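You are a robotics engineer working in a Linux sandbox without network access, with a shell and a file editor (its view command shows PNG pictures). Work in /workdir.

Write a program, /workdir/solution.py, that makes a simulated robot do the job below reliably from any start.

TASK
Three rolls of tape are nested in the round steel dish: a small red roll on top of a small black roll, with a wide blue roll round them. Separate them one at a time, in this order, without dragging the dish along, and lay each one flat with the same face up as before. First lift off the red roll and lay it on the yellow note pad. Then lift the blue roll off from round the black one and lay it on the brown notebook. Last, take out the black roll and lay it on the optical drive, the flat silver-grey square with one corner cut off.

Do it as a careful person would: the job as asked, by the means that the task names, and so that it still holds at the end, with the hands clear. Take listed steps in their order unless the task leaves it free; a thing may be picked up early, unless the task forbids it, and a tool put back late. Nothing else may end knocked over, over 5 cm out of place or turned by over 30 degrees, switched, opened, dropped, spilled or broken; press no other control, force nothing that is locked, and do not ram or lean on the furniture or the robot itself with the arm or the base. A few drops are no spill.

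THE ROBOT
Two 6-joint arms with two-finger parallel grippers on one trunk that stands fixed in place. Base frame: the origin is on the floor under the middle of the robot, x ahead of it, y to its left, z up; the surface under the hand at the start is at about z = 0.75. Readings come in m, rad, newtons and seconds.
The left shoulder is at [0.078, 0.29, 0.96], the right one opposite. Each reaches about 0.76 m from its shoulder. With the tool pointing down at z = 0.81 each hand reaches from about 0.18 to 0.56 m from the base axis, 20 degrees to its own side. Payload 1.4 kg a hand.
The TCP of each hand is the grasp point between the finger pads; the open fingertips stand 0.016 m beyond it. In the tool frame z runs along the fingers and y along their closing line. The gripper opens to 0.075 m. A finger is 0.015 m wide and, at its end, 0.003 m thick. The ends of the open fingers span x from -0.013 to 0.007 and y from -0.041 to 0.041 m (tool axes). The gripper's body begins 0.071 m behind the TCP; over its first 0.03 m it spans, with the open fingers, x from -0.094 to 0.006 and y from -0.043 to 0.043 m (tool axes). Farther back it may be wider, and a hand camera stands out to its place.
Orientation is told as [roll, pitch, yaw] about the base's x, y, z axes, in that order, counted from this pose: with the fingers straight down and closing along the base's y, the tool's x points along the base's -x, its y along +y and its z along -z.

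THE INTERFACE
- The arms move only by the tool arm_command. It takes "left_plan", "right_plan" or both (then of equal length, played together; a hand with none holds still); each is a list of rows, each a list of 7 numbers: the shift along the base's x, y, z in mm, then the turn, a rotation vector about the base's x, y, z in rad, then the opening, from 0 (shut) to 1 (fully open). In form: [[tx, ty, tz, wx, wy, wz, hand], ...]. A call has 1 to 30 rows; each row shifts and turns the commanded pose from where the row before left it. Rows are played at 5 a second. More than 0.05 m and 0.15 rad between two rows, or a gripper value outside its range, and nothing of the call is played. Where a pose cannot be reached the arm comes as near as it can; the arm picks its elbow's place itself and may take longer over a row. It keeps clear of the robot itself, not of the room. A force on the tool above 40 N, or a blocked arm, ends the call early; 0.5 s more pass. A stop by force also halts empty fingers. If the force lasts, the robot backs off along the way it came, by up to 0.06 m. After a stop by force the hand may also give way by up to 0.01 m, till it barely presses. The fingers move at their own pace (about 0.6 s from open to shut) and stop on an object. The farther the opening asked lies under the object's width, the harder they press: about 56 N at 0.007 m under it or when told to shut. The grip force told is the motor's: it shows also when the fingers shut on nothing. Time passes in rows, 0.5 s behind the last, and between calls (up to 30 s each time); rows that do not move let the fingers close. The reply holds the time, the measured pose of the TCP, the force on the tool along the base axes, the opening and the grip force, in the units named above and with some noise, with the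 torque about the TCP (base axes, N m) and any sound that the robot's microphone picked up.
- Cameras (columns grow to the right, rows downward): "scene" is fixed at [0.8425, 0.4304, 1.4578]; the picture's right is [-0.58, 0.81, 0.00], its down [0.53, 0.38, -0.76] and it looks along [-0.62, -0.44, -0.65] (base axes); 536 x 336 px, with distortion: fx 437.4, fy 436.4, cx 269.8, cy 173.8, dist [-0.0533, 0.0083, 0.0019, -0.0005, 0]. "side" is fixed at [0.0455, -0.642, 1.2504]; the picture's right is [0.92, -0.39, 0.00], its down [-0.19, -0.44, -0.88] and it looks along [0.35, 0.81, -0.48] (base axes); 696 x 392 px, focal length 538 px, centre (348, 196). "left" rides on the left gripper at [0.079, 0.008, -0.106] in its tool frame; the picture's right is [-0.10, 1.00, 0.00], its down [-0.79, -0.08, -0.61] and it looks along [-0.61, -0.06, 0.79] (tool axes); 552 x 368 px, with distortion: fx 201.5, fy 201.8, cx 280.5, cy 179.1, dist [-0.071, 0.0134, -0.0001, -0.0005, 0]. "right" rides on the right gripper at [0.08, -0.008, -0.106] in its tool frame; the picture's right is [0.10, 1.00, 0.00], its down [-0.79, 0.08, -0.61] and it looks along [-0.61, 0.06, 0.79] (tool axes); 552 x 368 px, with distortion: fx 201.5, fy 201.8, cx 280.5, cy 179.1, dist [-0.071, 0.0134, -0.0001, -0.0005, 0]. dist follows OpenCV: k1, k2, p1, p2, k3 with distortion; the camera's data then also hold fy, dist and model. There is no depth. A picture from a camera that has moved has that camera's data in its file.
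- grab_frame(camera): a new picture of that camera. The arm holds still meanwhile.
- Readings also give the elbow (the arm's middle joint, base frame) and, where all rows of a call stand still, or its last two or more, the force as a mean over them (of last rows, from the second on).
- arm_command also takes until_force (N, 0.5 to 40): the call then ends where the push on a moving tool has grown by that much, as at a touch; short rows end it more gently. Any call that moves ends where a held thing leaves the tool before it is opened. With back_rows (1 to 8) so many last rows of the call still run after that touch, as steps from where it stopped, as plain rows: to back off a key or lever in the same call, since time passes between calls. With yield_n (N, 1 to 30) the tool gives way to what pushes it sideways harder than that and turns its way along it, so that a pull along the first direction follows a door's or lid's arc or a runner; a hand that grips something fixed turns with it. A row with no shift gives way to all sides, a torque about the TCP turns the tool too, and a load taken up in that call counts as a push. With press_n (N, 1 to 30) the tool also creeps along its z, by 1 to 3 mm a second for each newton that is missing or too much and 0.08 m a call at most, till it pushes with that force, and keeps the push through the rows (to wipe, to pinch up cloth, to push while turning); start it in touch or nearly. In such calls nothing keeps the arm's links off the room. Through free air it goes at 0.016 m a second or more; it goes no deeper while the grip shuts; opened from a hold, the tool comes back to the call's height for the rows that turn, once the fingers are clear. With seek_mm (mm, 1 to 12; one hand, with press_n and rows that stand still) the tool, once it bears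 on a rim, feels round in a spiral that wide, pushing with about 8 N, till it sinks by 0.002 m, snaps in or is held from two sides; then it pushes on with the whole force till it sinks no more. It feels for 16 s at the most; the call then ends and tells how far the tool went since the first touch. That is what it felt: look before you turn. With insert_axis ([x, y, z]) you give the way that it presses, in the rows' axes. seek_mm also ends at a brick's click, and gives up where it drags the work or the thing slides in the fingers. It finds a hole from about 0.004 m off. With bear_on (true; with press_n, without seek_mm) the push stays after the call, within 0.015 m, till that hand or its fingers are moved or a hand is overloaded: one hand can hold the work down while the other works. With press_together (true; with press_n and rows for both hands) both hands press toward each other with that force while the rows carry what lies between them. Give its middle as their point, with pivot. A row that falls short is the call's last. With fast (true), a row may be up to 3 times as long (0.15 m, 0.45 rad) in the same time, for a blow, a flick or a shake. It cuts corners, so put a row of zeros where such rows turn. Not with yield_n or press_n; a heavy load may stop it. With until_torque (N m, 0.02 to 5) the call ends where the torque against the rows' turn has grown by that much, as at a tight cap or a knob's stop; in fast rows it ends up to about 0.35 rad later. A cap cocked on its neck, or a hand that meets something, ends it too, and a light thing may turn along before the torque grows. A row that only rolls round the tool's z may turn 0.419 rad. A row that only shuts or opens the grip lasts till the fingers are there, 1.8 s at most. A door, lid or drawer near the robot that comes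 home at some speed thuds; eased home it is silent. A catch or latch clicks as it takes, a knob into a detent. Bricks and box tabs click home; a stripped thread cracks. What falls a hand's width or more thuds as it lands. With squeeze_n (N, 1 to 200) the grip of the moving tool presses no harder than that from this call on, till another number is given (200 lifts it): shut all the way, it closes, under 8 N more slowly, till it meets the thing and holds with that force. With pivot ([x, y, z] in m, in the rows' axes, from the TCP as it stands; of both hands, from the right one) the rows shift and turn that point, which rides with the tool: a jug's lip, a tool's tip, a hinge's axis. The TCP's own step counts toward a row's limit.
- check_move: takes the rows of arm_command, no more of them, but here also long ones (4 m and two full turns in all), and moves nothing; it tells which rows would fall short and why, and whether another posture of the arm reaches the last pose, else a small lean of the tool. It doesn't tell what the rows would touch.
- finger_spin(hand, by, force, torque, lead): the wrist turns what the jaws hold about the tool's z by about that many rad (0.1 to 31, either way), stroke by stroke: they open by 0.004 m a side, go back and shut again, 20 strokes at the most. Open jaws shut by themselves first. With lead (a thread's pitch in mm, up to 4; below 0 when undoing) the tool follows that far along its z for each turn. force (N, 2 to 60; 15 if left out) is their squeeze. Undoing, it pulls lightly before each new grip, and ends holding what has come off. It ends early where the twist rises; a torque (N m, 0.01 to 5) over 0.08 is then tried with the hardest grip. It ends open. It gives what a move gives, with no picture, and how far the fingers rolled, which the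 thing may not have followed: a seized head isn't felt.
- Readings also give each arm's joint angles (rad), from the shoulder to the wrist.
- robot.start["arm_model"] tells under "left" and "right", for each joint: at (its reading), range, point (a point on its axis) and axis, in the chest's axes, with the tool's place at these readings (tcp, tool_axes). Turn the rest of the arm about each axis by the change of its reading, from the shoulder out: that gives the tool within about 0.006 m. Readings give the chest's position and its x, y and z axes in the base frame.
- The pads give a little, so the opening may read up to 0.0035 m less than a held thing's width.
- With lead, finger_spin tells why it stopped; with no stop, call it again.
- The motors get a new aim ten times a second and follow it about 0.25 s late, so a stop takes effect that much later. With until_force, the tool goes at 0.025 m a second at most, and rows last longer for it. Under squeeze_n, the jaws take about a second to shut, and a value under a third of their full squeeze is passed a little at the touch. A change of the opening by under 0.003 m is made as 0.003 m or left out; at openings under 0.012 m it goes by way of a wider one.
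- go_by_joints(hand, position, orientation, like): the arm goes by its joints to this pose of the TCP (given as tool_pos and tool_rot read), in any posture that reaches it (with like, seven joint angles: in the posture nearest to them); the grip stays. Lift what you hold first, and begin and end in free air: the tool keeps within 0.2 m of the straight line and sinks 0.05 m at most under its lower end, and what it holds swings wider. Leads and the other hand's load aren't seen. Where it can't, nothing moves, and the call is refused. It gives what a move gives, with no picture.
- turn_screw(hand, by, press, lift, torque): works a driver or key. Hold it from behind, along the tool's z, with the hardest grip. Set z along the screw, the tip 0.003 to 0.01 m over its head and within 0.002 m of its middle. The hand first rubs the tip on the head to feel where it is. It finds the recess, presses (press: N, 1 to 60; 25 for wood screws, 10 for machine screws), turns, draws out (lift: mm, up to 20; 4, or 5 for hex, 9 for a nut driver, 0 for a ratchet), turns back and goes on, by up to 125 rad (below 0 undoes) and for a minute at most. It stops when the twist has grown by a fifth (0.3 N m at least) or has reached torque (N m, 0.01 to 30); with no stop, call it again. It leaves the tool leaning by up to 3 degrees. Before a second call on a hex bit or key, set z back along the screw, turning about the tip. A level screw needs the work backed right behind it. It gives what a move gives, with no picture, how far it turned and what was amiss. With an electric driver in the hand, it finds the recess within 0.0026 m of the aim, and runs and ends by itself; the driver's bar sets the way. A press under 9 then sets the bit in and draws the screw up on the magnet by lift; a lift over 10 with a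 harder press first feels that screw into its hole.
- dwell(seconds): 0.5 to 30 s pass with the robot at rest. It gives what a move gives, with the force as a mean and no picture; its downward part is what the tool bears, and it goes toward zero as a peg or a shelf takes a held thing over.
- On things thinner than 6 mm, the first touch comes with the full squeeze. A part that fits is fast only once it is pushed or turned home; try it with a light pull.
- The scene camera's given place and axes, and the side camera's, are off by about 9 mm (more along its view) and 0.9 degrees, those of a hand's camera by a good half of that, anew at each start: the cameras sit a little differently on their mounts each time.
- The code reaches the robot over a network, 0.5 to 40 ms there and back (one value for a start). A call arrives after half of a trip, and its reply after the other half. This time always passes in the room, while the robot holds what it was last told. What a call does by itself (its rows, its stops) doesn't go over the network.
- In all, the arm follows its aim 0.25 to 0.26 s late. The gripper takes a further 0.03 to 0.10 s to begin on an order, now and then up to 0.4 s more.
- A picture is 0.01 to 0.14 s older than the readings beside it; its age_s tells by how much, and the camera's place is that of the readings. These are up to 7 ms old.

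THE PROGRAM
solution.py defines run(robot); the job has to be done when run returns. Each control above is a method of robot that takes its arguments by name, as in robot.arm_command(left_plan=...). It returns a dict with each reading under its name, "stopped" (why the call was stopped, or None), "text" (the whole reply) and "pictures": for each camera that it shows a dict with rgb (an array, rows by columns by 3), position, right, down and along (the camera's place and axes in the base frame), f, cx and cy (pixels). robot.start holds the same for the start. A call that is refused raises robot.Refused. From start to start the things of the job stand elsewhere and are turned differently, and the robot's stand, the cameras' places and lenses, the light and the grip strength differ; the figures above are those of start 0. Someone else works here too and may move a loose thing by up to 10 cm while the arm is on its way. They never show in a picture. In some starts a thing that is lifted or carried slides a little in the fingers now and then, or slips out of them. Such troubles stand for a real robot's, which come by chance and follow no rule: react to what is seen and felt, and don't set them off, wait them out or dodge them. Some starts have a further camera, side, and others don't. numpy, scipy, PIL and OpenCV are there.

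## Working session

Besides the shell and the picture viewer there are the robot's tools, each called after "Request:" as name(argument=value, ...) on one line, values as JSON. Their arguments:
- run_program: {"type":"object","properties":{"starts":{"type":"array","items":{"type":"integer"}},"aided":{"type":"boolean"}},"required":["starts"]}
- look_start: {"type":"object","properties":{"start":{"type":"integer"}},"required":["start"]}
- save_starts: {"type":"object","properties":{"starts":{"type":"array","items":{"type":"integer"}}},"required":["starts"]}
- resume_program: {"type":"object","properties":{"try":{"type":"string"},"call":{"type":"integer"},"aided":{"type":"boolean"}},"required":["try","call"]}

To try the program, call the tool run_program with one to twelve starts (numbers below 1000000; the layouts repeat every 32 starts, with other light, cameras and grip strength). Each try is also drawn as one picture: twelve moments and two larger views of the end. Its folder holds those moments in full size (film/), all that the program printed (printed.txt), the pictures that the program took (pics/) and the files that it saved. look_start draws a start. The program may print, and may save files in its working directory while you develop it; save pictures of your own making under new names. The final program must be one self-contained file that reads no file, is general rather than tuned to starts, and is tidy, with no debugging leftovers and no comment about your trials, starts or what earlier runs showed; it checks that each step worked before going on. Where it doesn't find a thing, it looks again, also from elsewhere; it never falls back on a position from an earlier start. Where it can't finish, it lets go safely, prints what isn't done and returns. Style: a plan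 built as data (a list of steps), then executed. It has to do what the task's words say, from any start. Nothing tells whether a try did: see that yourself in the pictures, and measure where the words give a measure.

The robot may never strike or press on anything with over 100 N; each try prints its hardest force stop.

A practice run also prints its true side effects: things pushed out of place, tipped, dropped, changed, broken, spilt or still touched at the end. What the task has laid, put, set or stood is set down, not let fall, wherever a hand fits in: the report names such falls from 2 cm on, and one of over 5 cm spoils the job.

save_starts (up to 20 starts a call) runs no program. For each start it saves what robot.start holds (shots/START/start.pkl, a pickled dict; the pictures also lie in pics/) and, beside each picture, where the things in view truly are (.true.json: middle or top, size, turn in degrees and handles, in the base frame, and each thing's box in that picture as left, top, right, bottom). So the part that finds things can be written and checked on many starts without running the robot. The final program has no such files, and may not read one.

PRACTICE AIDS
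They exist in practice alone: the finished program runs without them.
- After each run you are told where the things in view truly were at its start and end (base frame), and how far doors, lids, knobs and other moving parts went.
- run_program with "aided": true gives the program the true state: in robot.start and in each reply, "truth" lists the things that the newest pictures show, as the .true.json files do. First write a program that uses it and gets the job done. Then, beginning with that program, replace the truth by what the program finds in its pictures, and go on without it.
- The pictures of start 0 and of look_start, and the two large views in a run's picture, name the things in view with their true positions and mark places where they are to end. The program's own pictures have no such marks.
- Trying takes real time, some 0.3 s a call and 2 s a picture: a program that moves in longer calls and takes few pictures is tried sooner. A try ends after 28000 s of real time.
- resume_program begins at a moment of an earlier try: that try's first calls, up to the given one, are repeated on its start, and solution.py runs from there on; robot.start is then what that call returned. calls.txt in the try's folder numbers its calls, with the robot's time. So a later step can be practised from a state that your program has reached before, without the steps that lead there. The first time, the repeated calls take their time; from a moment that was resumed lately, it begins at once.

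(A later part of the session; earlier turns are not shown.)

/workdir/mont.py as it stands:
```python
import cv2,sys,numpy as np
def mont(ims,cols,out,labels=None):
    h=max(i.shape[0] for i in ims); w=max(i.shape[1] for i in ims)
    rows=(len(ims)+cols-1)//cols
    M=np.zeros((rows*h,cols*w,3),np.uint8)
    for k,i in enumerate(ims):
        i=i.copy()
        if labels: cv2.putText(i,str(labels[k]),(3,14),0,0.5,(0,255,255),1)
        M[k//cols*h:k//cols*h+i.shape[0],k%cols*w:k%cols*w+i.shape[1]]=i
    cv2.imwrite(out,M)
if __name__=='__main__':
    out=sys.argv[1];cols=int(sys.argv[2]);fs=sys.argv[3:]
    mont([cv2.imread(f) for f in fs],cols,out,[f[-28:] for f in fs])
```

```bash
cd /workdir; cat src/a_base.py src/c_view.py src/d_things.py
```

```text
"""Take three nested tape rolls out of their dish and lay each one on its own support."""

from dataclasses import dataclass
from functools import lru_cache
from itertools import product

import cv2
import numpy as np
from scipy import ndimage
from scipy.spatial.transform import Rotation

TABLE = 0.75
UP = np.array([0.0, 0.0, 1.0])
FINGERS_DOWN = np.diag([-1.0, 1.0, -1.0])
FULL_OPENING = 0.075


# ---------------------------------------------------------------- geometry

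def pose(position=(0, 0, 0), rotation=np.eye(3)):
    result = np.eye(4)
    result[:3, :3], result[:3, 3] = rotation, position
    return result


def inverse(frame):
    return pose(-frame[:3, :3].T @ frame[:3, 3], frame[:3, :3].T)


def carry(frame, points):
    return np.asarray(points) @ frame[:3, :3].T + frame[:3, 3]


def turn(vector):
    return cv2.Rodrigues(np.asarray(vector, float))[0]


def turn_vector(rotation):
    return Rotation.from_matrix(rotation).as_rotvec()


def turn_onto(a, b):
    """The smallest rotation that takes the direction a to the direction b."""
    axis = np.cross(a, b)
    size = np.linalg.norm(axis)
    return turn(axis / size * np.arctan2(size, a @ b)) if size > 1e-9 else np.eye(3)


def nudged(frame, step):
    """The frame shifted by step[:3] and turned about its own origin by step[3:]."""
    return pose(frame[:3, 3] + step[:3], turn(step[3:]) @ frame[:3, :3])


def difference(frame, origin):
    return np.r_[frame[:3, 3] - origin[:3, 3], turn_vector(frame[:3, :3] @ origin[:3, :3].T)]


def unit(vectors):
    return vectors / (np.linalg.norm(vectors, axis=-1, keepdims=True) + 1e-12)


def round_directions(count):
    angles = np.arange(count) * 2 * np.pi / count
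    return np.c_[np.cos(angles), np.sin(angles), np.zeros(count)]


# ---------------------------------------------------------------- pictures

class View:
    """A picture, the pose of its camera, and which pixels are covered by the hand."""

    def __init__(self, picture):
        self.rgb = cv2.GaussianBlur(np.asarray(picture["rgb"], np.float32), (0, 0), 0.6)
        u, _, v = np.linalg.svd(np.c_[picture["right"], picture["down"], picture["along"]])
        self.pose = pose(picture["position"], u @ v)
        self.focal = np.array([picture["f"], picture.get("fy", picture["f"])])
        self.centre = np.array([picture["cx"], picture["cy"]])
        self.distortion = np.r_[picture.get("dist", []), np.zeros(5)][:5]
        self.free = np.zeros(self.rgb.shape[:2], np.float32)
        self.free[2:-2, 2:-2] = 1

    def project(self, points):
        local = (np.asarray(points) - self.pose[:3, 3]) @ self.pose[:3, :3]
        depth = np.maximum(local[..., 2], 0.45 * np.hypot(local[..., 0], local[..., 1]) + 1e-6)
        x, y = local[..., 0] / depth, local[..., 1] / depth
        k1, k2, p1, p2, k3 = self.distortion
        r = x * x + y * y
        gain = 1 + r * (k1 + r * (k2 + r * k3))
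        bent = [x * gain + 2 * p1 * x * y + p2 * (r + 2 * x * x), y * gain + 2 * p2 * x * y + p1 * (r + 2 * y * y)]
        return np.stack(bent, -1) * self.focal + self.centre

    def cover(self, points, margin=3):
        """Mark the convex body with these corners as being in the way."""
        hull = cv2.convexHull(np.round(self.project(points)).astype(np.int32))
        cv2.fillConvexPoly(self.free, hull, 0)
        cv2.polylines(self.free, [hull], True, 0, 2 * margin)


def sample(image, pixels):
    grid = np.asarray(pixels, np.float32)
    values = cv2.remap(image, grid if grid.ndim == 3 else grid[None], None, cv2.INTER_LINEAR)
    return values if grid.ndim == 3 else values[0]


@dataclass
class Outline:
    """Points on the edges of a thing; each colour mix falls where its edge is crossed outward."""
    points: np.ndarray
    along: np.ndarray
    outward: np.ndarray
    mix: np.ndarray

    @staticmethod
    def join(parts):
        columns = zip(*[np.broadcast_arrays(*part) for part in parts])
        return Outline(*[np.vstack(column).astype(float) for column in columns])


@dataclass
class Match:
    """A fitted pose, the share of its outline in view, and the share of that with an edge under it."""
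    pose: np.ndarray
    seen: float
    agreement: float
    colours: float = 0.0


def find_edges(view, outline, frame, reach):
    """Search across each outline point for its edge: pixels, normals, weights, and which are in view."""
    pixels = view.project(carry(frame, outline.points))
    along = unit(view.project(carry(frame, outline.points + 1e-4 * outline.along)) - pixels)
    outward = view.project(carry(frame, outline.points + 1e-4 * outline.outward)) - pixels
    normals = along[:, ::-1] * [1, -1]
    normals *= np.sign((normals * outward).sum(1))[:, None]
    steps = np.arange(-reach - 1.5, reach + 1.51, 0.5)
    track = pixels[:, None] + normals[:, None] * steps[:, None]
    profile = np.einsum("nsc,nc->ns", sample(view.rgb, track), outline.mix)
    fall = -2 * ndimage.gaussian_filter1d(profile, 1.0, axis=1, order=1, mode="nearest")
    left, middle, right = fall[:, 2:-4], fall[:, 3:-3], fall[:, 4:-2]
    peaks = (middle >= left) & (middle > right) & (middle > 0) & (sample(view.free, track)[:, 3:-3] > 0.99)
    worth = np.sqrt(np.abs(middle)) * np.exp(-0.5 * (steps[3:-3] / reach) ** 2) * peaks
    best = (np.arange(len(pixels)), worth.argmax(1))
    bend = np.minimum(left[best] - 2 * middle[best] + right[best], -1e-6)
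    offsets = steps[3:-3][best[1]] + 0.25 * np.clip((left[best] - right[best]) / bend, -2, 2)
    in_view = sample(view.free, pixels) > 0.99
    weights = np.clip((middle[best] - 2.0) / 5.0, 0, 1) * peaks[best] * in_view
    return pixels + normals * offsets[:, None], normals, weights, in_view


def fit_outline(sights, guess, prior, spread, reaches):
    """Move a thing's pose until its outline lies on the edges in the pictures.

    sights holds pairs of a view and a function that gives the outline seen from a place in the
    thing's frame. spread tells how far the pose may lie from prior (three shifts, three turns).
    """
    frame = guess
    for reach in reaches:
        found = []
        for view, outline_from in sights:
            outline = outline_from(carry(inverse(frame), view.pose[:3, 3]))
            found.append((view, outline.points) + find_edges(view, outline, frame, reach))
        weights, in_view = (np.concatenate([entry[i] for entry in found]) for i in (4, 5))

        def gaps(trial):
            return np.concatenate([((view.project(carry(trial, points)) - edges) * normals).sum(1)
                                   for view, points, edges, normals, _, _ in found])

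        gap = gaps(frame)
        slope = np.array([(gaps(nudged(frame, 1e-5 * axis)) - gap) / 1e-5 for axis in np.eye(6)]).T
        offset, step = difference(frame, prior), np.zeros(6)
        for tolerance in reach * np.array([1.0, 0.5, 0.3, 0.25, 0.25]):
            trust = weights / (1 + ((gap + slope @ step) / tolerance) ** 2) ** 2 / (0.4 * reach) ** 2
            step = -np.linalg.solve((slope.T * trust) @ slope + np.diag(spread ** -2.0),
                                    (slope.T * trust) @ gap + offset / spread ** 2)
        frame = nudged(frame, step)
    agreeing = weights * np.exp(-0.5 * (gaps(frame) / 0.7) ** 2)
    return Match(frame, in_view.mean(), agreeing.sum() / max(in_view.sum(), 1))


# ---------------------------------------------------------------- the things and how they look

def ramp(values, low, high):
    return np.clip((values - low) / (high - low), 0, 1)


@dataclass(frozen=True)
class Colour:
    """A soft box in hue (degrees), saturation and brightness; each bound is a (no, yes) pair."""
    hue: float
    hue_spread: tuple
    saturation: tuple
    brightness: tuple

    def share(self, rgb):
        hue, saturation, brightness = np.moveaxis(cv2.cvtColor(rgb / 255, cv2.COLOR_RGB2HSV), -1, 0)
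        away = np.abs((hue - self.hue + 180) % 360 - 180)
        return ramp(away, *self.hue_spread) * ramp(saturation, *self.saturation) * ramp(brightness, *self.brightness)


ANY_HUE = (400, 200)
RED_TAPE = Colour(0, (24, 14), (0.2, 0.38), (0.25, 0.45))
BLUE_TAPE = Colour(223, (18, 10), (0.22, 0.38), (0.28, 0.42))
BLACK_TAPE = Colour(0, ANY_HUE, (0.6, 0.4), (0.55, 0.35))
CARDBOARD = Colour(38, (35, 22), (0.08, 0.18), (0.25, 0.45))
YELLOW = Colour(60, (17, 11), (0.18, 0.28), (0.4, 0.55))
BROWN = Colour(38, (13, 8), (0.28, 0.43), (0.45, 0.62))
SKY_BLUE = Colour(200, (17, 10), (0.22, 0.4), (0.45, 0.6))
SILVER = Colour(0, ANY_HUE, (0.24, 0.15), (0.34, 0.48))


@dataclass(frozen=True)
class Roll:
    """A roll of tape; its frame lies in the middle of its upper face, z along its axis."""
    name: str
    hole: float
    core: float
    radius: float
    height: float
    colour: Colour
    core_mix: tuple
    rim_mix: tuple

    headings = (0.0,)

    @property
    def by_wall(self):
        return 2 * self.radius > FULL_OPENING

    def patches(self, x, y):
        """Where each colour is expected (positive weight) and where not (negative)."""
        r = np.hypot(x, y)
        tape = (r > self.core + 0.001) & (r < self.radius)
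        inside = (r < self.hole - 0.002) & (r > self.hole - 0.014)
        if self.colour is BLACK_TAPE:
            core = (r > self.hole) & (r < self.core)
            return [(CARDBOARD, core, 0.5), (CARDBOARD, inside, -0.15), (BLACK_TAPE, tape, 0.35)]
        around = (r > self.radius + 0.003) & (r < self.radius + 0.012)
        return [(self.colour, tape, 0.55), (self.colour, inside, -0.25), (self.colour, around, -0.2)]

    def outline_from(self, eye):
        out = round_directions(72)
        along = np.cross(UP, out)
        rims = [(self.hole, (-0.5, -0.5, 0)), (self.core, self.core_mix), (self.radius, self.rim_mix)]
        return Outline.join([(out * radius, along, out, mix) for radius, mix in rims if mix])

    def corners(self):
        rim = self.radius * round_directions(24)
        return np.vstack([rim, rim - self.height * UP])


@dataclass(frozen=True)
class Support:
    """A flat thing that takes a roll; its frame lies in the middle of its top, corners in mm."""
    name: str
    height: float
    faces: tuple
    headings: tuple

    @property
    def radius(self):
        return max(np.hypot(*corner) for _, _, corners in self.faces for corner in corners) / 1000

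    def patches(self, x, y):
        spots = np.c_[x.ravel(), y.ravel()] * 1000
        depths = [np.reshape([cv2.pointPolygonTest(np.float32(corners), tuple(spot), True) for spot in spots], x.shape)
                  for _, _, corners in self.faces]
        around = (np.max(depths, 0) < -3) & (np.max(depths, 0) > -16)
        parts = [(colour, depth > 1, 0.6 / len(depths)) for (colour, _, _), depth in zip(self.faces, depths)]
        return parts + [(self.faces[0][0], around, -0.4)]

    def outline_from(self, eye):
        parts = []
        for _, mix, corners in self.faces:
            corners = np.c_[corners, np.zeros(len(corners))] / 1000
            for a, b in zip(corners, np.roll(corners, -1, 0)):
                count = int(np.linalg.norm(b - a) / 0.004)
                points = a + (np.arange(count)[:, None] + 0.5) / count * (b - a)
                parts.append((points, unit(b - a), np.cross(unit(b - a), UP), mix))
        return Outline.join(parts)


def box(left, bottom, right, top):
    return (left, bottom), (right, bottom), (right, top), (left, top)


RED = Roll("red roll", 0.017, 0.0202, 0.031, 0.019, RED_TAPE, (0, 1, 0), (1, -0.6, 0))
BLUE = Roll("blue roll", 0.038, 0.041, 0.056, 0.025, BLUE_TAPE, (0.7, 0, -0.5), (-0.6, 0, 1))
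BLACK = Roll("black roll", 0.017, 0.0202, 0.031, 0.019, BLACK_TAPE, (0.6, 0.4, 0), ())
PAD = Support("yellow note pad", 0.010, ((YELLOW, (0.5, 0.5, -0.2), box(-38, -38, 38, 38)),), tuple(range(0, 90, 10)))
NOTEBOOK = Support("brown notebook", 0.008, ((BROWN, (0.8, 0.5, -0.7), box(-50, -56, 50, 75)),
                                             (SKY_BLUE, (-0.5, 0.2, 0.8), box(-50, -75, 50, -56))), tuple(range(0, 360, 10)))
DRIVE = Support("optical drive", 0.013,
                ((SILVER, (0, 0.2, 0.8), ((-64, -62), (64, -62), (64, 65), (-38.5, 65), (-38.5, 50), (-64, 29))),),
                tuple(range(0, 360, 10)))

DISH_RADIUS, DISH_RIM, DISH_FLOOR = 0.075, TABLE + 0.042, TABLE + 0.014
WORK_AREA = np.array([[0.15, -0.75], [0.85, 0.75]])


# ---------------------------------------------------------------- finding things

@lru_cache(maxsize=None)
def stencils(thing, cell):
    """For each heading, the weights with which each colour counts round the thing's middle."""
    half = int((thing.radius + 0.018) / cell)
    steps = np.arange(-half, half + 1) * cell
    weights = {}
    for colour, area, weight in thing.patches(*np.meshgrid(steps, steps)):
        weights[colour] = weights.get(colour, 0) + np.float32(weight * area / area.sum())
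    turned = [cv2.getRotationMatrix2D((half, half), -heading, 1) for heading in thing.headings]
    return [{colour: cv2.warpAffine(stencil, matrix, stencil.shape) for colour, stencil in weights.items()}
            for matrix in turned]


def colour_votes(view, points, colours):
    """At each point of a grid: +1 where the colour is seen, -1 where another is, 0 where nothing is."""
    pixels = view.project(points)
    rgb, free = sample(view.rgb, pixels), sample(view.free, pixels)
    return {colour: np.float32((2 * colour.share(rgb) - 1) * free) for colour in colours}


def likely_places(view, thing, level, area, count):
    """The flat poses at this level, within the area, whose colours are most like the thing's."""
    cell = 0.0015 if thing.radius < 0.04 else 0.003
    margin = thing.radius + 0.018
    x, y = np.meshgrid(*[np.arange(low - margin, high + margin, cell) for low, high in area.T])
    votes = colour_votes(view, np.stack([x, y, np.full_like(x, level)], -1), stencils(thing, cell)[0])
    scores = np.array([sum(cv2.filter2D(votes[colour], -1, stencil, borderType=cv2.BORDER_CONSTANT)
                           for colour, stencil in turned.items()) for turned in stencils(thing, cell)])
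    scores[:, (x < area[0, 0]) | (x > area[1, 0]) | (y < area[0, 1]) | (y > area[1, 1])] = -1
    headings = np.array(thing.headings)
    places = []
    for _ in range(count):
        index, row, column = np.unravel_index(scores.argmax(), scores.shape)
        if scores[index, row, column] < 0.1:
            break
        places.append(pose([x[row, column], y[row, column], level], turn(UP * np.radians(headings[index]))))
        alike = np.abs((headings - headings[index] + 180) % 360 - 180) < 35
        scores[alike[:, None, None] & (np.hypot(x - x[row, column], y - y[row, column]) < 0.3 * thing.radius)] = -1
    return places


def colour_fit(view, thing, frame):
    """How well the colours in view agree with the thing at this pose, from -1 to 1."""
    cell = 0.0015 if thing.radius < 0.04 else 0.003
    weights = stencils(thing, cell)[0]
    half = len(next(iter(weights.values()))) // 2
    x, y = np.meshgrid(*[np.arange(-half, half + 1) * cell] * 2)
    points = carry(frame, np.stack([x, y, 0 * x], -1))
    votes, free = colour_votes(view, points, weights), sample(view.free, view.project(points))
    return (sum((votes[colour] * stencil).sum() for colour, stencil in weights.items())
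            / max(sum((free * np.abs(stencil)).sum() for stencil in weights.values()), 0.2))


def best_match(view, thing, guesses, spread, prior=None):
    """Fit the thing from each guess and return the most convincing fit, or None."""
    best, best_worth = None, 0
    for guess in guesses:
        scale = view.focal[0] / np.linalg.norm(guess[:3, 3] - view.pose[:3, 3])
        reaches = np.geomspace(max(0.007 * scale, 3), 1.5, 6)
        match = fit_outline([(view, thing.outline_from)], guess, guess if prior is None else prior, spread, reaches)
        match.colours = colour_fit(view, thing, match.pose)
        worth = match.agreement * match.colours * np.sqrt(match.seen)
        if match.seen > 0.25 and match.agreement > 0.4 and match.colours > 0.35 and worth > best_worth:
            best, best_worth = match, worth
    return best


def search(view, thing, level, spread, near=None, distance=0.05):
    """Find a thing that lies flat with its top at about this level, near a place or anywhere."""
    area = WORK_AREA if near is None else np.array([near[:2] - distance, near[:2] + distance])
    return best_match(view, thing, likely_places(view, thing, level, area, 5), spread)


def spread_of(sideways, upward, tilt_degrees, heading_degrees):
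    return np.r_[sideways, sideways, upward, np.radians([tilt_degrees, tilt_degrees, heading_degrees])]


FROM_AFAR = spread_of(0.02, 0.001, 0.1, 15)
FIRST_LOOK = spread_of(0.02, 0.01, 3, 15)
```

```bash
cd /workdir; cat src/e_hand.py
```

```text
# ---------------------------------------------------------------- arms and hands

# A finger in the tool frame: how thick it is along z, and where its far edge runs (mm).
FINGER_FRONT = 6.0
FINGER_THICKNESS = ((-70, -50, -10.5, 14), (23.5, 23.0, 7.1, 2.85))
FINGER_FAR_EDGE = ((-70, -35, -15, 0, 8, 14), (-90, -49.6, -32.4, -19.7, -11.0, -2.4))
FINGER_RECESS = ((-35, 14), (2.3, -0.16))
FINGER_APEX = (5.0, 1.5, 16.0)
JOINT_LAG = np.array([0.003, 0.008, 0.007, 0.005, 0.0035, 0.004])


def finger_edges(width, side, z):
    """Points at these heights on a finger's outer front edge, inner front edge and far edge (m)."""
    z = np.asarray(z, float)
    front = np.full_like(z, FINGER_FRONT)
    edges = [(front, np.interp(z, *FINGER_THICKNESS)), (front, 0 * z),
             (np.interp(z, *FINGER_FAR_EDGE), np.interp(z, *FINGER_RECESS))]
    return np.array([np.c_[x, side * (500 * width + y), z] for x, y in edges]) / 1000


def finger_outline(width):
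    brighter, parts = np.full(3, -1 / 3), []
    for side in (-1, 1):
        outer = finger_edges(width, side, np.linspace(14, -48, 32))[0]
        far = finger_edges(width, side, np.linspace(14, -32, 20))[2]
        apex = np.tile(np.add(FINGER_APEX, [0, 500 * width, 0]) * [1, side, 1] / 1000, (4, 1))
        parts += [(outer, unit(np.gradient(outer, axis=0)), (0, side, 0), brighter),
                  (far, unit(np.gradient(far, axis=0)), (0, -side, 0), brighter),
                  (apex, (0, 1, 0), UP, brighter)]
    return Outline.join(parts)


def tool_pose(position, heading, lean):
    """The tool facing this heading, its fingers leaning that far forward from straight down."""
    return pose(position, turn(UP * heading) @ turn([0, -lean, 0]) @ FINGERS_DOWN)


class Linkage:
    """The joints of one arm: which poses they reach and how they move the tool."""

    def __init__(self, model, chest):
        self.moving = np.flatnonzero(np.linalg.norm(model["axis"], axis=1) > 0.5)
        self.at, self.range = np.array(model["at"])[self.moving], np.array(model["range"])[self.moving]
        self.points = carry(chest, model["point"])[self.moving]
        self.axes = unit(np.array(model["axis"])[self.moving] @ chest[:3, :3].T)
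        self.tool = chest @ pose(model["tcp"], np.transpose(model["tool_axes"]))
        self.foot = self.points[0] * [1, 1, 0]

    def outward(self, points):
        return unit(points * [1, 1, 0] - self.foot)

    def bearing(self, point):
        return np.arctan2(point[1] - self.foot[1], point[0] - self.foot[0])

    def forward(self, angles):
        """Tool positions, rotations and Jacobians for rows of joint angles."""
        rotation, shift = np.tile(np.eye(3), (len(angles), 1, 1)), np.zeros((len(angles), 3))
        hinges = []
        for axis, point, change in zip(self.axes, self.points, (angles - self.at).T):
            hinges.append((rotation @ axis, rotation @ point + shift))
            rotation = rotation @ Rotation.from_rotvec(np.outer(change, axis)).as_matrix()
            shift = hinges[-1][1] - rotation @ point
        position = rotation @ self.tool[:3, 3] + shift
        jacobian = np.stack([np.c_[np.cross(axis, position - point), axis] for axis, point in hinges], -1)
        return position, rotation @ self.tool[:3, :3], jacobian

    def reaches(self, positions, rotations):
        """Which of these poses the arm reaches with its joints clear of their ends."""
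        weights = np.repeat([1.0, 0.2], 3)
        angles = np.tile(self.at, (len(positions), 1))
        for _ in range(25):
            position, rotation, jacobian = self.forward(angles)
            miss = weights * np.c_[positions - position, turn_vector(rotations @ rotation.transpose(0, 2, 1))]
            scaled = weights[:, None] * jacobian
            transposed = scaled.transpose(0, 2, 1)
            step = np.linalg.solve(transposed @ scaled + 1e-4 * np.eye(6), transposed @ miss[..., None])[..., 0]
            step /= np.maximum(1, np.abs(step).max(1, keepdims=True) / 0.35)
            angles = np.clip(angles + step, self.range[:, 0] + 0.06, self.range[:, 1] - 0.06)
        return np.linalg.norm(miss, axis=1) < 0.0005


class Hand:
    """One arm with its gripper and camera.

    The readings tell the tool's position well but its orientation only to some degrees; skew is
    the rotation from the read to the true orientation, as the pictures show it.
    """

    def __init__(self, robot, name):
        start = robot.start
        self.robot, self.name = robot, name
        self.linkage = Linkage(start["arm_model"][name], pose(start["chest position"], np.transpose(start["chest axes"])))
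        self.take_readings(start)
        self.aim, self.opening = self.read, FULL_OPENING
        self.skew = np.eye(3)
        self.given_mount = self.mount = inverse(self.read) @ View(start["pictures"][name]).pose

    def take_readings(self, reply):
        rotation = Rotation.from_euler("xyz", reply[f"{self.name}_tool_rot"]).as_matrix()
        self.read = pose(reply[f"{self.name}_tool_pos"], rotation @ FINGERS_DOWN)
        self.angles = np.array(reply[f"{self.name}_joint angles"])[self.linkage.moving]
        self.width = reply[f"{self.name}_width"]

    @property
    def tool(self):
        return pose(self.read[:3, 3], self.skew @ self.read[:3, :3])

    def as_read(self, goal):
        return pose(goal[:3, 3], self.skew.T @ goal[:3, :3])

    def reaches(self, goals, spare=0.006):
        """Which of these tool poses are in reach, with some way to spare."""
        positions = goals[:, :3, 3] + spare * self.linkage.outward(goals[:, :3, 3])
        return self.linkage.reaches(positions, self.skew.T @ goals[:, :3, :3])

    def drawn_in(self, goal):
        """The goal, drawn toward the arm's foot as far as it takes to reach it."""
        goals = np.tile(goal, (40, 1, 1))
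        goals[:, :3, 3] -= np.outer(np.arange(40) * 0.004, self.linkage.outward(goal[:3, 3]))
        return goals[self.reaches(goals, spare=0.003).argmax()]

    def play(self, aims, **options):
        """Send the arm through these poses; False if it was stopped or fell short."""
        for first in range(0, len(aims), 30):
            rows = []
            for aim in aims[first:first + 30]:
                step, self.aim = difference(aim, self.aim), aim
                rows.append([*(step[:3] * 1000).tolist(), *step[3:].tolist(), float(self.opening / FULL_OPENING)])
            reply = self.robot.arm_command(**{f"{self.name}_plan": rows}, **options)
            self.take_readings(reply)
            if reply["stopped"] or "out of reach" in reply["text"]:
                self.aim = self.read
                return False
        return True

    def sweep(self, aim, pace, **options):
        """Go to a commanded pose along an arc about the arm's foot, starting and ending gently."""
        def coordinates(frame):
            radius = np.linalg.norm(frame[:2, 3] - self.linkage.foot[:2])
            angles = Rotation.from_matrix(frame[:3, :3] @ FINGERS_DOWN).as_euler("xyz")
            return np.r_[radius, self.linkage.bearing(frame[:3, 3]), frame[2, 3], angles]

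        start = coordinates(self.aim)
        change = coordinates(aim) - start
        length = np.linalg.norm(change[:3] * [1, start[0] + max(change[0], 0), 1])
        count = int(np.ceil(1.3 * max(length / pace, np.abs(change[3:]).sum() / 0.13, 1e-6)))
        time = np.arange(1, count + 1) / count
        progress = 0.4 * time + 0.6 * time ** 2 * (3 - 2 * time)
        aims = [pose(self.linkage.foot + [radius * np.cos(bearing), radius * np.sin(bearing), z],
                     Rotation.from_euler("xyz", angles).as_matrix() @ FINGERS_DOWN)
                for radius, bearing, z, *angles in start + np.outer(progress, change)]
        return self.play(aims, **options)

    def move(self, goal, pace=0.04, **options):
        """Go to a true tool pose, leading each joint that has to move by the lag of its friction."""
        jacobian = self.linkage.forward(self.angles[None])[2][0]
        to_joints = np.linalg.solve(jacobian.T @ jacobian + 1e-5 * np.eye(6), jacobian.T)
        target = self.as_read(goal)
        if np.linalg.norm(difference(target, self.read)[:3]) > 0.09:
            return self.sweep(target, pace, **options)
        needed = to_joints @ difference(target, self.read)
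        lag = np.clip(to_joints @ difference(self.aim, self.read), -3 * JOINT_LAG, 3 * JOINT_LAG)
        lead = np.sign(needed) * np.maximum(JOINT_LAG, lag * np.sign(needed))
        return self.sweep(nudged(target, jacobian @ np.where(np.abs(needed) > 0.001, lead, lag)), pace, **options)

    def settle(self, goal, tolerance, pace=0.02):
        """Go to a true tool pose and correct until the readings are within the tolerance."""
        for _ in range(4):
            if not self.move(goal, pace):
                return False
            if np.linalg.norm(goal[:3, 3] - self.read[:3, 3]) < tolerance:
                break
        return True

    def rise(self, height, pace=0.02):
        return self.move(self.drawn_in(nudged(self.tool, np.r_[height * UP, 0, 0, 0])), pace)

    def set_opening(self, opening, **options):
        self.opening = opening
        return self.play([self.aim], **options)

    def look(self):
        view = View(self.robot.grab_frame(camera=self.name)["pictures"][self.name])
        self.read = view.pose @ inverse(self.given_mount)
        view.pose = self.tool @ self.mount
        for side in (-1, 1):
            for part in ((16, 14, 0, -10), (-10, -50, -70)):
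                view.cover(carry(self.tool, finger_edges(self.width, side, part).reshape(-1, 3)))
        view.cover(carry(self.tool, list(product((-0.094, 0.008), (-0.062, 0.062), (-0.064, -0.11)))))
        return view

    def level(self, match, view):
        """Correct the skew by a thing that is known to lie flat, and return that thing's true pose."""
        correction = turn_onto(match.pose[:3, 2], UP)
        before = self.tool
        self.skew = correction @ self.skew
        view.pose = self.tool @ self.mount
        return self.tool @ inverse(before) @ match.pose

    def calibrate(self):
        """Find where the camera truly sits, from the outline of the fingers at two openings."""
        sights = []
        for opening in (0.045, FULL_OPENING):
            self.set_opening(opening)
            view = View(self.robot.grab_frame(camera=self.name)["pictures"][self.name])
            self.given_mount = inverse(self.read) @ view.pose
            sights.append((view, lambda eye, outline=finger_outline(self.width): outline))
        for view, _ in sights:
            view.pose = self.given_mount
        spread = np.r_[np.full(3, 0.006), np.full(3, np.radians(0.4))]
        shifts = product((-0.012, -0.006, 0, 0.006, 0.012), (-0.009, -0.003, 0.003, 0.009))
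        matches = [fit_outline(sights, pose(self.given_mount[:3, :3] @ [right, down, 0]), pose(), spread, (9, 7, 5, 3, 2, 1.5))
                   for down, right in shifts]
        best = max(matches, key=lambda match: match.agreement)
        self.mount = inverse(best.pose) @ self.given_mount
        return best.agreement
```

```bash
cd /workdir; cat src/f_job.py src/z_dev.py build.sh
```

```text
# ---------------------------------------------------------------- grips

PINCH = np.array([-0.001, 0.0, 0.010])
TIP_CORNERS = np.array([[0.005, 0.0, 0.016], [-0.002, 0.0, 0.016]])
GRIP_DEPTH = {RED: 0.0115, BLUE: 0.014, BLACK: 0.014}
LEANS = np.radians([15, 20, 25, 30, 35, 40])
SWINGS = np.radians([0, 15, -15, 30, -30, 45, -45, 60, -60])
CARRY_LEVEL = DISH_RIM + 0.014
NEXT_LOOK = spread_of(0.02, 0.006, 1.5, 15)
IN_HAND = spread_of(0.01, 0.01, 6, 5)


class Setback(Exception):
    """A step did not work; the job goes on from what the cameras show."""


def lying(centre, heading, normal=UP):
    return pose(centre, turn_onto(UP, normal) @ turn(UP * heading))


def raised(frame, height):
    return pose(frame[:3, 3] + height * UP, frame[:3, :3])


def hold_on(roll, lean, side):
    """The tool's pose in the roll's frame: across the whole roll, or on the wall at one side."""
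    rotation = tool_pose((0, 0, 0), 0, lean)[:3, :3]
    wall = (roll.hole + roll.radius) / 2 + 0.0002
    lowest = (TIP_CORNERS @ rotation.T)[:, 2].min()
    return pose([-(rotation @ PINCH)[0], side * wall, -lowest - GRIP_DEPTH[roll]], rotation)


def hand_body(width):
    """Points on the fingers and round the camera, in the tool frame."""
    fingers = [finger_edges(width, side, (16, 8, 0, -10, -25, -50)).reshape(-1, 3) for side in (-1, 1)]
    return np.vstack(fingers + [list(product((0.062, 0.106), (-0.028, 0.028), (-0.092, -0.135)))])


@dataclass
class Grip:
    hand: Hand
    hold: np.ndarray
    heading: float
    cost: float

    def tool_at(self, roll_pose):
        return lying(roll_pose[:3, 3], self.heading, roll_pose[:3, 2]) @ self.hold


# ---------------------------------------------------------------- the job

class Job:
    def __init__(self, robot):
        self.robot = robot
        self.hands = [Hand(robot, name) for name in ("left", "right")]
        self.poses = {}
        self.dish = None
        self.scene_shift = np.zeros(3)

    def park(self, hand, swing=120):
        side = np.sign(hand.linkage.foot[1])
        goal = tool_pose([0.13, side * 0.57, 0.96], side * np.radians(swing), 0)
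        if np.linalg.norm(goal[:3, 3] - hand.read[:3, 3]) > 0.03:
            if hand.read[2, 3] < 0.87:
                hand.rise(0.88 - hand.read[2, 3], pace=0.04)
            hand.move(goal, pace=0.045)

    def prepare(self):
        for hand in self.hands:
            self.park(hand)
            note("calib", hand.name, hand.calibrate(), difference(hand.mount, hand.given_mount) * 1000)

    def survey(self):
        view = View(self.robot.grab_frame(camera="scene")["pictures"]["scene"])
        levels = {RED: DISH_FLOOR + 2 * RED.height, BLUE: DISH_FLOOR + BLUE.height}
        for thing in (RED, BLUE, PAD, NOTEBOOK, DRIVE):
            match = search(view, thing, levels.get(thing, TABLE + thing.height), FROM_AFAR)
            self.poses[thing] = match.pose
        self.dish = self.poses[BLUE][:3, 3].copy()
        self.poses[BLACK] = raised(self.poses[RED], -RED.height)

    def clearance(self, goals, width):
        points = np.einsum("nij,pj->npi", goals[:, :3, :3], hand_body(width)) + goals[:, None, :3, 3]
        beside = np.linalg.norm(points[..., :2] - self.dish[:2], axis=-1) - DISH_RADIUS
        return np.maximum(beside, points[..., 2] - DISH_RIM).min(1)

    def laying_options(self, hand, roll, support, hold, spare):
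        centre = self.poses[support][:3, 3] + roll.height * UP
        shortfalls = np.array([0, 0.004, 0.008, 0.013, 0.018, 0.024])
        options = list(product(shortfalls, SWINGS))
        frames = np.array([lying(centre - short * hand.linkage.outward(centre), hand.linkage.bearing(centre) + swing)
                           for short, swing in options])
        goals = frames @ hold
        costs = np.array([short / 0.0025 + abs(swing) for short, swing in options])
        costs += np.maximum(0, 0.012 - self.clearance(goals, 0.034 if roll.by_wall else FULL_OPENING)) / 0.002
        costs[~hand.reaches(raised_all(goals, 0.008), spare)] = np.inf
        return frames[costs.argmin()], costs.min()

    def choose_grip(self, roll, support, hands):
        grips = []
        centre, normal = self.poses[roll][:3, 3], self.poses[roll][:3, 2]
        for hand, side, lean in product(hands, (-1, 1) if roll.by_wall else (0,), LEANS):
            cost = (lean - LEANS[0]) / np.radians(5) + np.linalg.norm(centre[:2] - hand.linkage.foot[:2]) / 0.2
            if grips and cost > min(grip.cost for grip in grips):
                continue
            hold = hold_on(roll, lean, side)
            headings = hand.linkage.bearing(centre) + SWINGS
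            goals = np.array([lying(centre, heading, normal) @ hold for heading in headings])
            costs = np.where(hand.reaches(raised_all(goals, 0.04), 0.01), 2 * np.abs(SWINGS), np.inf)
            if np.isfinite(costs.min()):
                cost += costs.min() + self.laying_options(hand, roll, support, hold, 0.012)[1]
                grips.append(Grip(hand, hold, headings[costs.argmin()], cost))
        if not grips or not np.isfinite(min(grip.cost for grip in grips)):
            raise Setback(f"no hand reaches both the {roll.name} and the {support.name}")
        return min(grips, key=lambda grip: grip.cost)

    def sight_roll(self, hand, roll, spread, distance):
        view = hand.look()
        known = self.poses[roll]
        match = best_match(view, roll, [known] + likely_places(view, roll, known[2, 3], np.array([known[:2, 3] - distance, known[:2, 3] + distance]), 3), spread)
        show(view, roll, match)
        if match is None:
            raise Setback(f"the {roll.name} is not where it was")
        self.poses[roll] = hand.level(match, view)
        return self.poses[roll][:3, 3] - known[:3, 3]

    def pick(self, roll, support):
        grip = self.choose_grip(roll, support, self.hands)
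        hand = grip.hand
        for other in self.hands:
            if other is not hand:
                self.park(other)
        hand.opening = FULL_OPENING
        above = raised(grip.tool_at(self.poses[roll]), 0.085)
        above[:3, 3] -= 0.03 * turn(UP * grip.heading)[:, 0]
        hand.move(hand.drawn_in(above), pace=0.045)
        shift = self.sight_roll(hand, roll, FIRST_LOOK, 0.13)
        self.dish = self.dish + shift
        for thing in self.poses:
            if thing is not roll and (roll is RED or isinstance(thing, Roll)):
                self.poses[thing] = nudged(self.poses[thing], np.r_[shift, 0, 0, 0])
        grip = self.choose_grip(roll, support, [hand])
        note("grip", roll.name, hand.name, grip.cost, np.degrees(grip.heading), grip.hold[:3, 3] * 1000, np.degrees(np.arcsin(grip.hold[0, 2])))
        hand.opening = 0.0225 if roll.by_wall else FULL_OPENING
        depth = GRIP_DEPTH[roll]
        tolerance = 0.0007 if roll.by_wall else 0.0015
        hand.move(raised(grip.tool_at(self.poses[roll]), depth + 0.025), pace=0.025)
        self.sight_roll(hand, roll, NEXT_LOOK, 0.13)
        for _ in range(5):
            hand.settle(raised(grip.tool_at(self.poses[roll]), depth + 0.005), tolerance, pace=0.01)
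            self.sight_roll(hand, roll, NEXT_LOOK, 0.02)
            miss = (inverse(hand.tool) @ raised(grip.tool_at(self.poses[roll]), depth + 0.005))[:3, 3]
            note("miss", miss * 1000, np.degrees(turn_vector(hand.skew)))
            if abs(miss[1]) < tolerance and np.linalg.norm(miss) < 0.0025:
                break
        hand.move(grip.tool_at(self.poses[roll]), pace=0.004, until_force=12)
        self.sight_roll(hand, roll, NEXT_LOOK, 0.02)
        note("down", difference(grip.tool_at(self.poses[roll]), hand.tool)[:3] * 1000)
        hand.set_opening(0.0)
        note("shut", hand.width)
        self.held = inverse(hand.tool) @ self.poses[roll]
        self.sight_held(hand, roll)
        if not hand.rise(CARRY_LEVEL + roll.height - self.poses[roll][2, 3], pace=0.008):
            raise Setback("lift stopped")
        self.sight_held(hand, roll)
        return hand

    def sight_held(self, hand, roll):
        view = hand.look()
        expected = hand.tool @ self.held
        guesses = [expected] + [nudged(expected, np.r_[0.005 * axis, 0, 0, 0]) for axis in np.vstack([np.eye(3), -np.eye(3)])]
        match = best_match(view, roll, guesses, IN_HAND, expected)
        show(view, roll, match)
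        if match is None:
            raise Setback(f"the {roll.name} is not in the hand")
        normal = match.pose[:3, 2]
        forward = unit(np.cross(hand.tool[:3, 1], normal))
        self.poses[roll] = pose(match.pose[:3, 3], np.c_[forward, np.cross(normal, forward), normal])
        self.held = inverse(hand.tool) @ self.poses[roll]
        note("held", (inverse(self.held))[:3, 3] * 1000, np.degrees(np.arcsin(inverse(self.held)[[0, 2], [2, 1]])), hand.width)
        view.cover(carry(self.poses[roll], roll.corners()))
        return view

    def sight_support(self, hand, view, support, spread, distance):
        known = self.poses[support]
        match = best_match(view, support, [known] + likely_places(view, support, known[2, 3], np.array([known[:2, 3] - distance, known[:2, 3] + distance]), 3), spread)
        show(view, support, match)
        if match is None:
            raise Setback(f"the {support.name} is not where it was")
        self.poses[support] = hand.level(match, view)
        note("support", (self.poses[support] - known)[:3, 3] * 1000, self.poses[support][:3, 3], np.degrees(turn_vector(hand.skew)))

    def lay(self, hand, roll, support):
        def goal():
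            return self.laying_options(hand, roll, support, inverse(self.held), 0.004)[0] @ inverse(self.held)

        if not hand.move(hand.drawn_in(raised(goal(), CARRY_LEVEL - self.poses[support][2, 3])), pace=0.025):
            raise Setback("carry stopped")
        self.sight_support(hand, self.sight_held(hand, roll), support, NEXT_LOOK, 0.13)
        for height in (0.025, 0.008):
            hand.settle(hand.drawn_in(raised(goal(), height)), 0.002, pace=0.012)
            self.sight_support(hand, self.sight_held(hand, roll), support, spread_of(0.02, 0.003, 0.7, 10), 0.03)
        final = goal()
        hand.move(raised(final, -0.003), pace=0.003, until_force=10)
        note("touch", difference(final, hand.tool)[:3] * 1000)
        self.sight_held(hand, roll)
        hand.set_opening(0.034 if roll.by_wall else FULL_OPENING)
        hand.rise(0.03, pace=0.01)
        hand.rise(0.05, pace=0.03)
        self.sight_roll(hand, roll, NEXT_LOOK, 0.03)
        note("laid", (self.poses[roll] - self.poses[support])[:3, 3] * 1000)

    def shift_roll(self, roll, support):
        self.lay(self.pick(roll, support), roll, support)

    def withdraw(self):
        for hand in self.hands:
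            self.park(hand)


def raised_all(frames, height):
    return pose(height * UP) @ frames


PLAN = [
    (Job.prepare, ()),
    (Job.survey, ()),
    (Job.shift_roll, (RED, PAD)),
    (Job.shift_roll, (BLUE, NOTEBOOK)),
    (Job.shift_roll, (BLACK, DRIVE)),
    (Job.withdraw, ()),
]


def run(robot):
    job = Job(robot)
    for action, arguments in PLAN:
        try:
            action(job, *arguments)
        except Setback as setback:
            print("Not done:", setback)
            robot.dwell(seconds=1)
            for camera in ("scene", "left", "right"):
                robot.grab_frame(camera=camera)
            return


# ---- development only
import pickle as _pickle, os as _os, traceback as _tb
np.set_printoptions(precision=2, suppress=True, linewidth=170)
_LOG = []; _N = [0]; _NOTES = open('notes.txt', 'w') if __name__ != 'replay' else None
def note(*a):
    print(_N[0], *[('%.4g' % x if isinstance(x, float) else x) for x in a], file=_NOTES, flush=True)
def show(view, thing, match):
    note('  see', thing.name, None if match is None else np.array([match.seen, match.agreement, match.colours]))
    if __name__ == 'replay' and not _os.environ.get('SHOW'): return
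    _os.makedirs('ov', exist_ok=True)
    im = cv2.resize((view.rgb[..., ::-1] * (0.75 + 0.25 * view.free[..., None])).astype(np.uint8), None, fx=1.5, fy=1.5)
    if match is not None:
        for p in view.project(carry(match.pose, thing.outline_from(carry(inverse(match.pose), view.pose[:3, 3])).points)):
            cv2.circle(im, tuple(np.round((p + .5) * 1.5 - .5).astype(int).tolist()), 0, (0, 255, 0), -1)
    cv2.imwrite('ov/%03d_%s.jpg' % (_N[0], thing.name.split()[0]), im, [1, 92])
class _Spy:
    def __init__(s, robot): s._r = robot; s.start = robot.start; s.Refused = robot.Refused; _LOG.append(('start', {}, robot.start))
    def __getattr__(s, name):
        def call(**k):
            r = getattr(s._r, name)(**k); _N[0] += 1; _LOG.append((name, k, r))
            odd = [l[:170] for l in r['text'].split('\n') if name != 'grab_frame' and not l.startswith(('left_', 'right_', 'clock', 'chest')) and 'joints allow' not in l]
            if r.get('stopped') or odd: note('   !!', r.get('clock'), odd or r['stopped'])
            return r
        return call
_run = run
def run(robot):
    try: _run(_Spy(robot))
    except Exception: note(_tb.format_exc()); raise
    finally:
        if __name__ != 'replay':
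            for _, _, r in _LOG:
                for p in r.get('pictures', {}).values(): p['rgb'] = cv2.imencode('.png', p['rgb'])[1]
            _pickle.dump(_LOG, open('log.pkl', 'wb'))
#!/bin/bash
cd /workdir
if [ "$1" = final ]; then cat src/[a-y]_*.py | grep -vE '^\s*(note|show)\(' > solution.py; else cat src/[a-z]_*.py > solution.py; fi
python3 -m py_compile solution.py
```

```bash
cd /workdir; python3 mont.py v/m.png 2 runs/006_start0/ov/083_black.jpg runs/006_start0/ov/090_black.jpg runs/006_start0/ov/092_black.jpg runs/006_start0/ov/094_black.jpg
```

```text
(no output)
```

View /workdir/v/m.png

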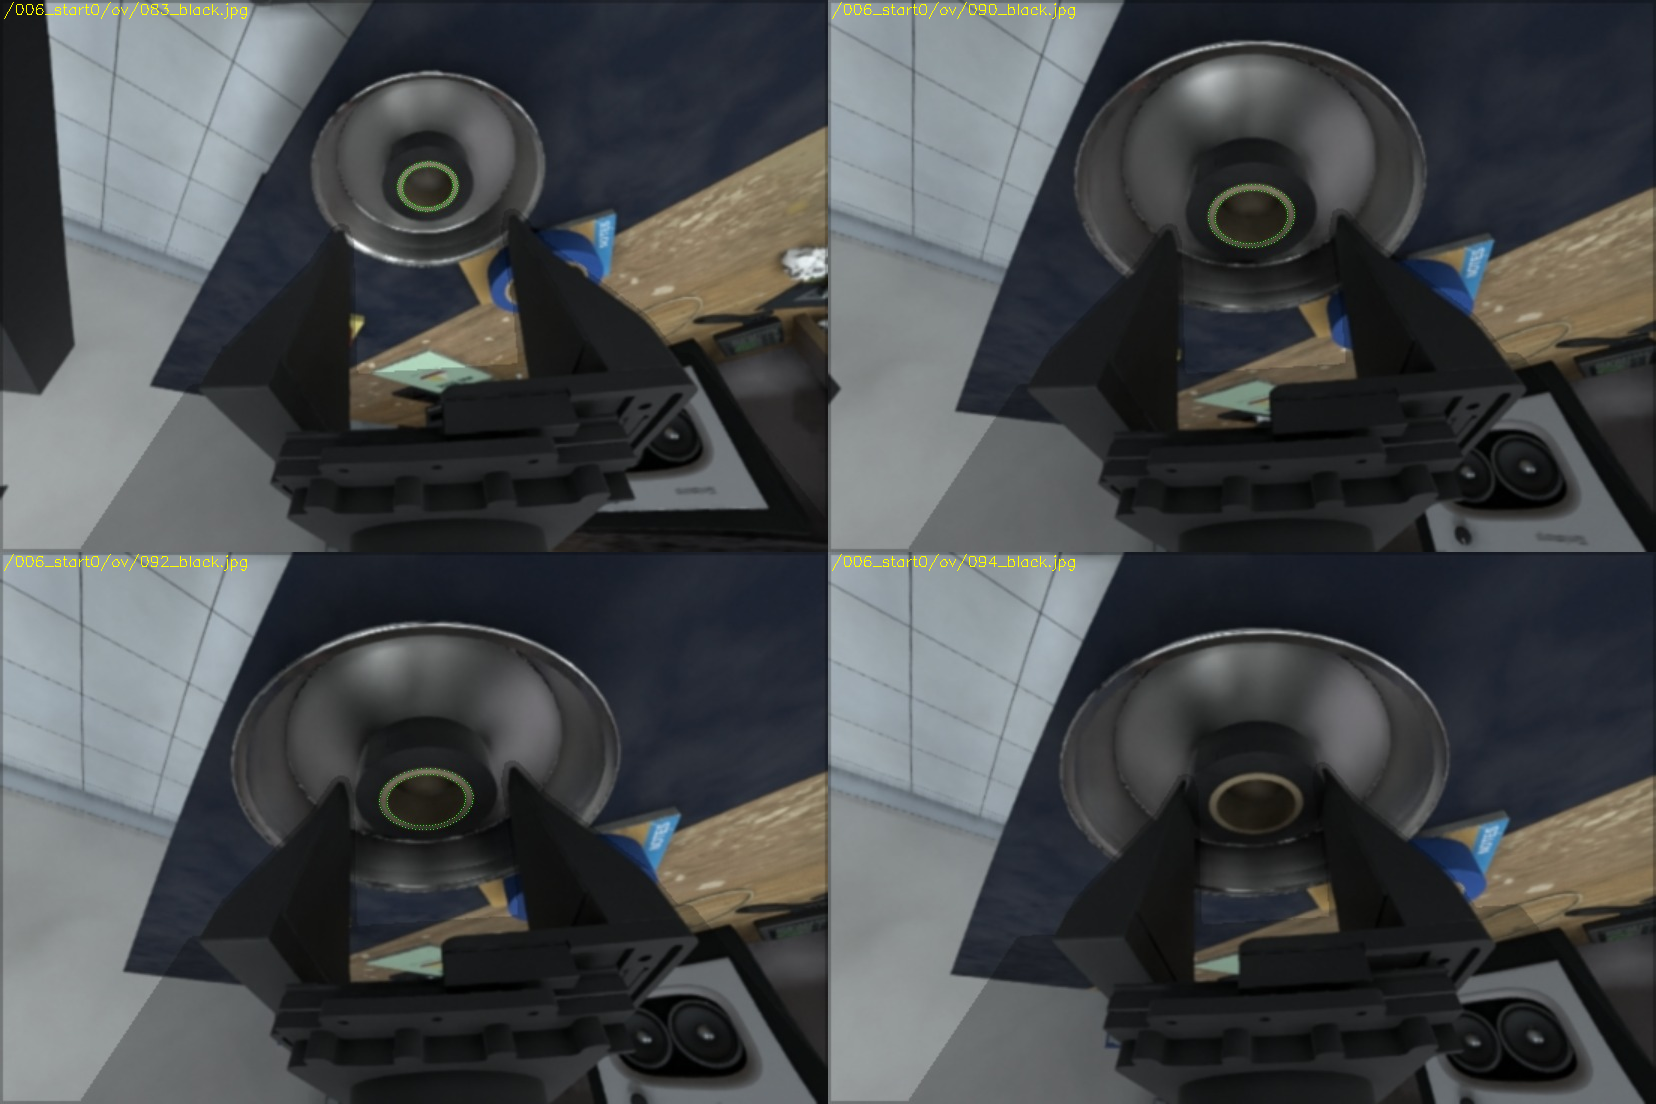

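```bash
cd /workdir; cat > lg.py <<'E'
import pickle, cv2, numpy as np
def load(run):
    L = pickle.load(open(f'runs/{run}/log.pkl','rb'))
    for _,_,r in L:
        for p in r.get('pictures',{}).values():
            if p['rgb'].ndim<3: p['rgb']=cv2.imdecode(p['rgb'],1)
    return L
E
python3 - <<'E'
from lg import *
L=load('006_start0')
for n in (83,94):
    im=list(L[n][2]['pictures'].values())[0]['rgb']
    hsv=cv2.cvtColor(np.float32(im)/255,cv2.COLOR_RGB2HSV)
    if n==94:
        for y in range(135,195,2): print(y, im[y,285], np.round(hsv[y,285],2))
E
cat runs/006_start0/printed.txt; ls runs/006_start0/film runs/006_start0/pics | head -30
```

```text
135 [34 35 37] [2.2e+02 8.0e-02 1.5e-01]
137 [32 34 35] [2.0e+02 9.0e-02 1.4e-01]
139 [32 34 35] [2.0e+02 9.0e-02 1.4e-01]
141 [33 34 35] [2.1e+02 6.0e-02 1.4e-01]
143 [31 33 33] [1.8e+02 6.0e-02 1.3e-01]
145 [29 30 30] [1.8e+02 3.0e-02 1.2e-01]
147 [78 74 64] [42.86  0.18  0.31]
149 [118 110  91] [42.22  0.23  0.46]
151 [89 83 68] [42.86  0.24  0.35]
153 [50 46 38] [40.    0.24  0.2 ]
155 [51 47 40] [38.18  0.22  0.2 ]
157 [51 47 39] [40.    0.24  0.2 ]
159 [46 42 35] [38.18  0.24  0.18]
161 [41 38 31] [42.    0.24  0.16]
163 [33 31 25] [45.    0.24  0.13]
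165 [29 26 20] [40.    0.31  0.11]
167 [28 25 19] [40.    0.32  0.11]
169 [28 25 20] [37.5   0.29  0.11]
171 [30 28 21] [46.67  0.3   0.12]
173 [30 27 21] [40.    0.3   0.12]
175 [29 26 20] [40.    0.31  0.11]
177 [27 24 18] [40.    0.33  0.11]
179 [30 27 20] [42.    0.33  0.12]
181 [29 25 19] [36.    0.34  0.11]
183 [29 25 18] [38.18  0.38  0.11]
185 [43 38 30] [36.92  0.3   0.17]
187 [50 46 39] [38.18  0.22  0.2 ]
189 [16 16 15] [60.    0.06  0.06]
191 [18 18 18] [0.   0.   0.07]
193 [18 17 18] [3.e+02 6.e-02 7.e-02]
Not done: the black roll is not in the hand
runs/006_start0/film:
00_0s.png
01_12s.png
02_22s.png
03_28s.png
04_38s.png
05_54s.png
06_65s.png
07_76s.png
08_88s.png
09_94s.png
10_105s.png
11_105s.png

runs/006_start0/pics:
000_left.json
000_left.png
000_right.json
000_right.png
000_scene.json
000_scene.png
000_side.json
000_side.png
004_left.json
004_left.png
006_left.json
006_left.png
010_right.json
010_right.png
012_right.json
```

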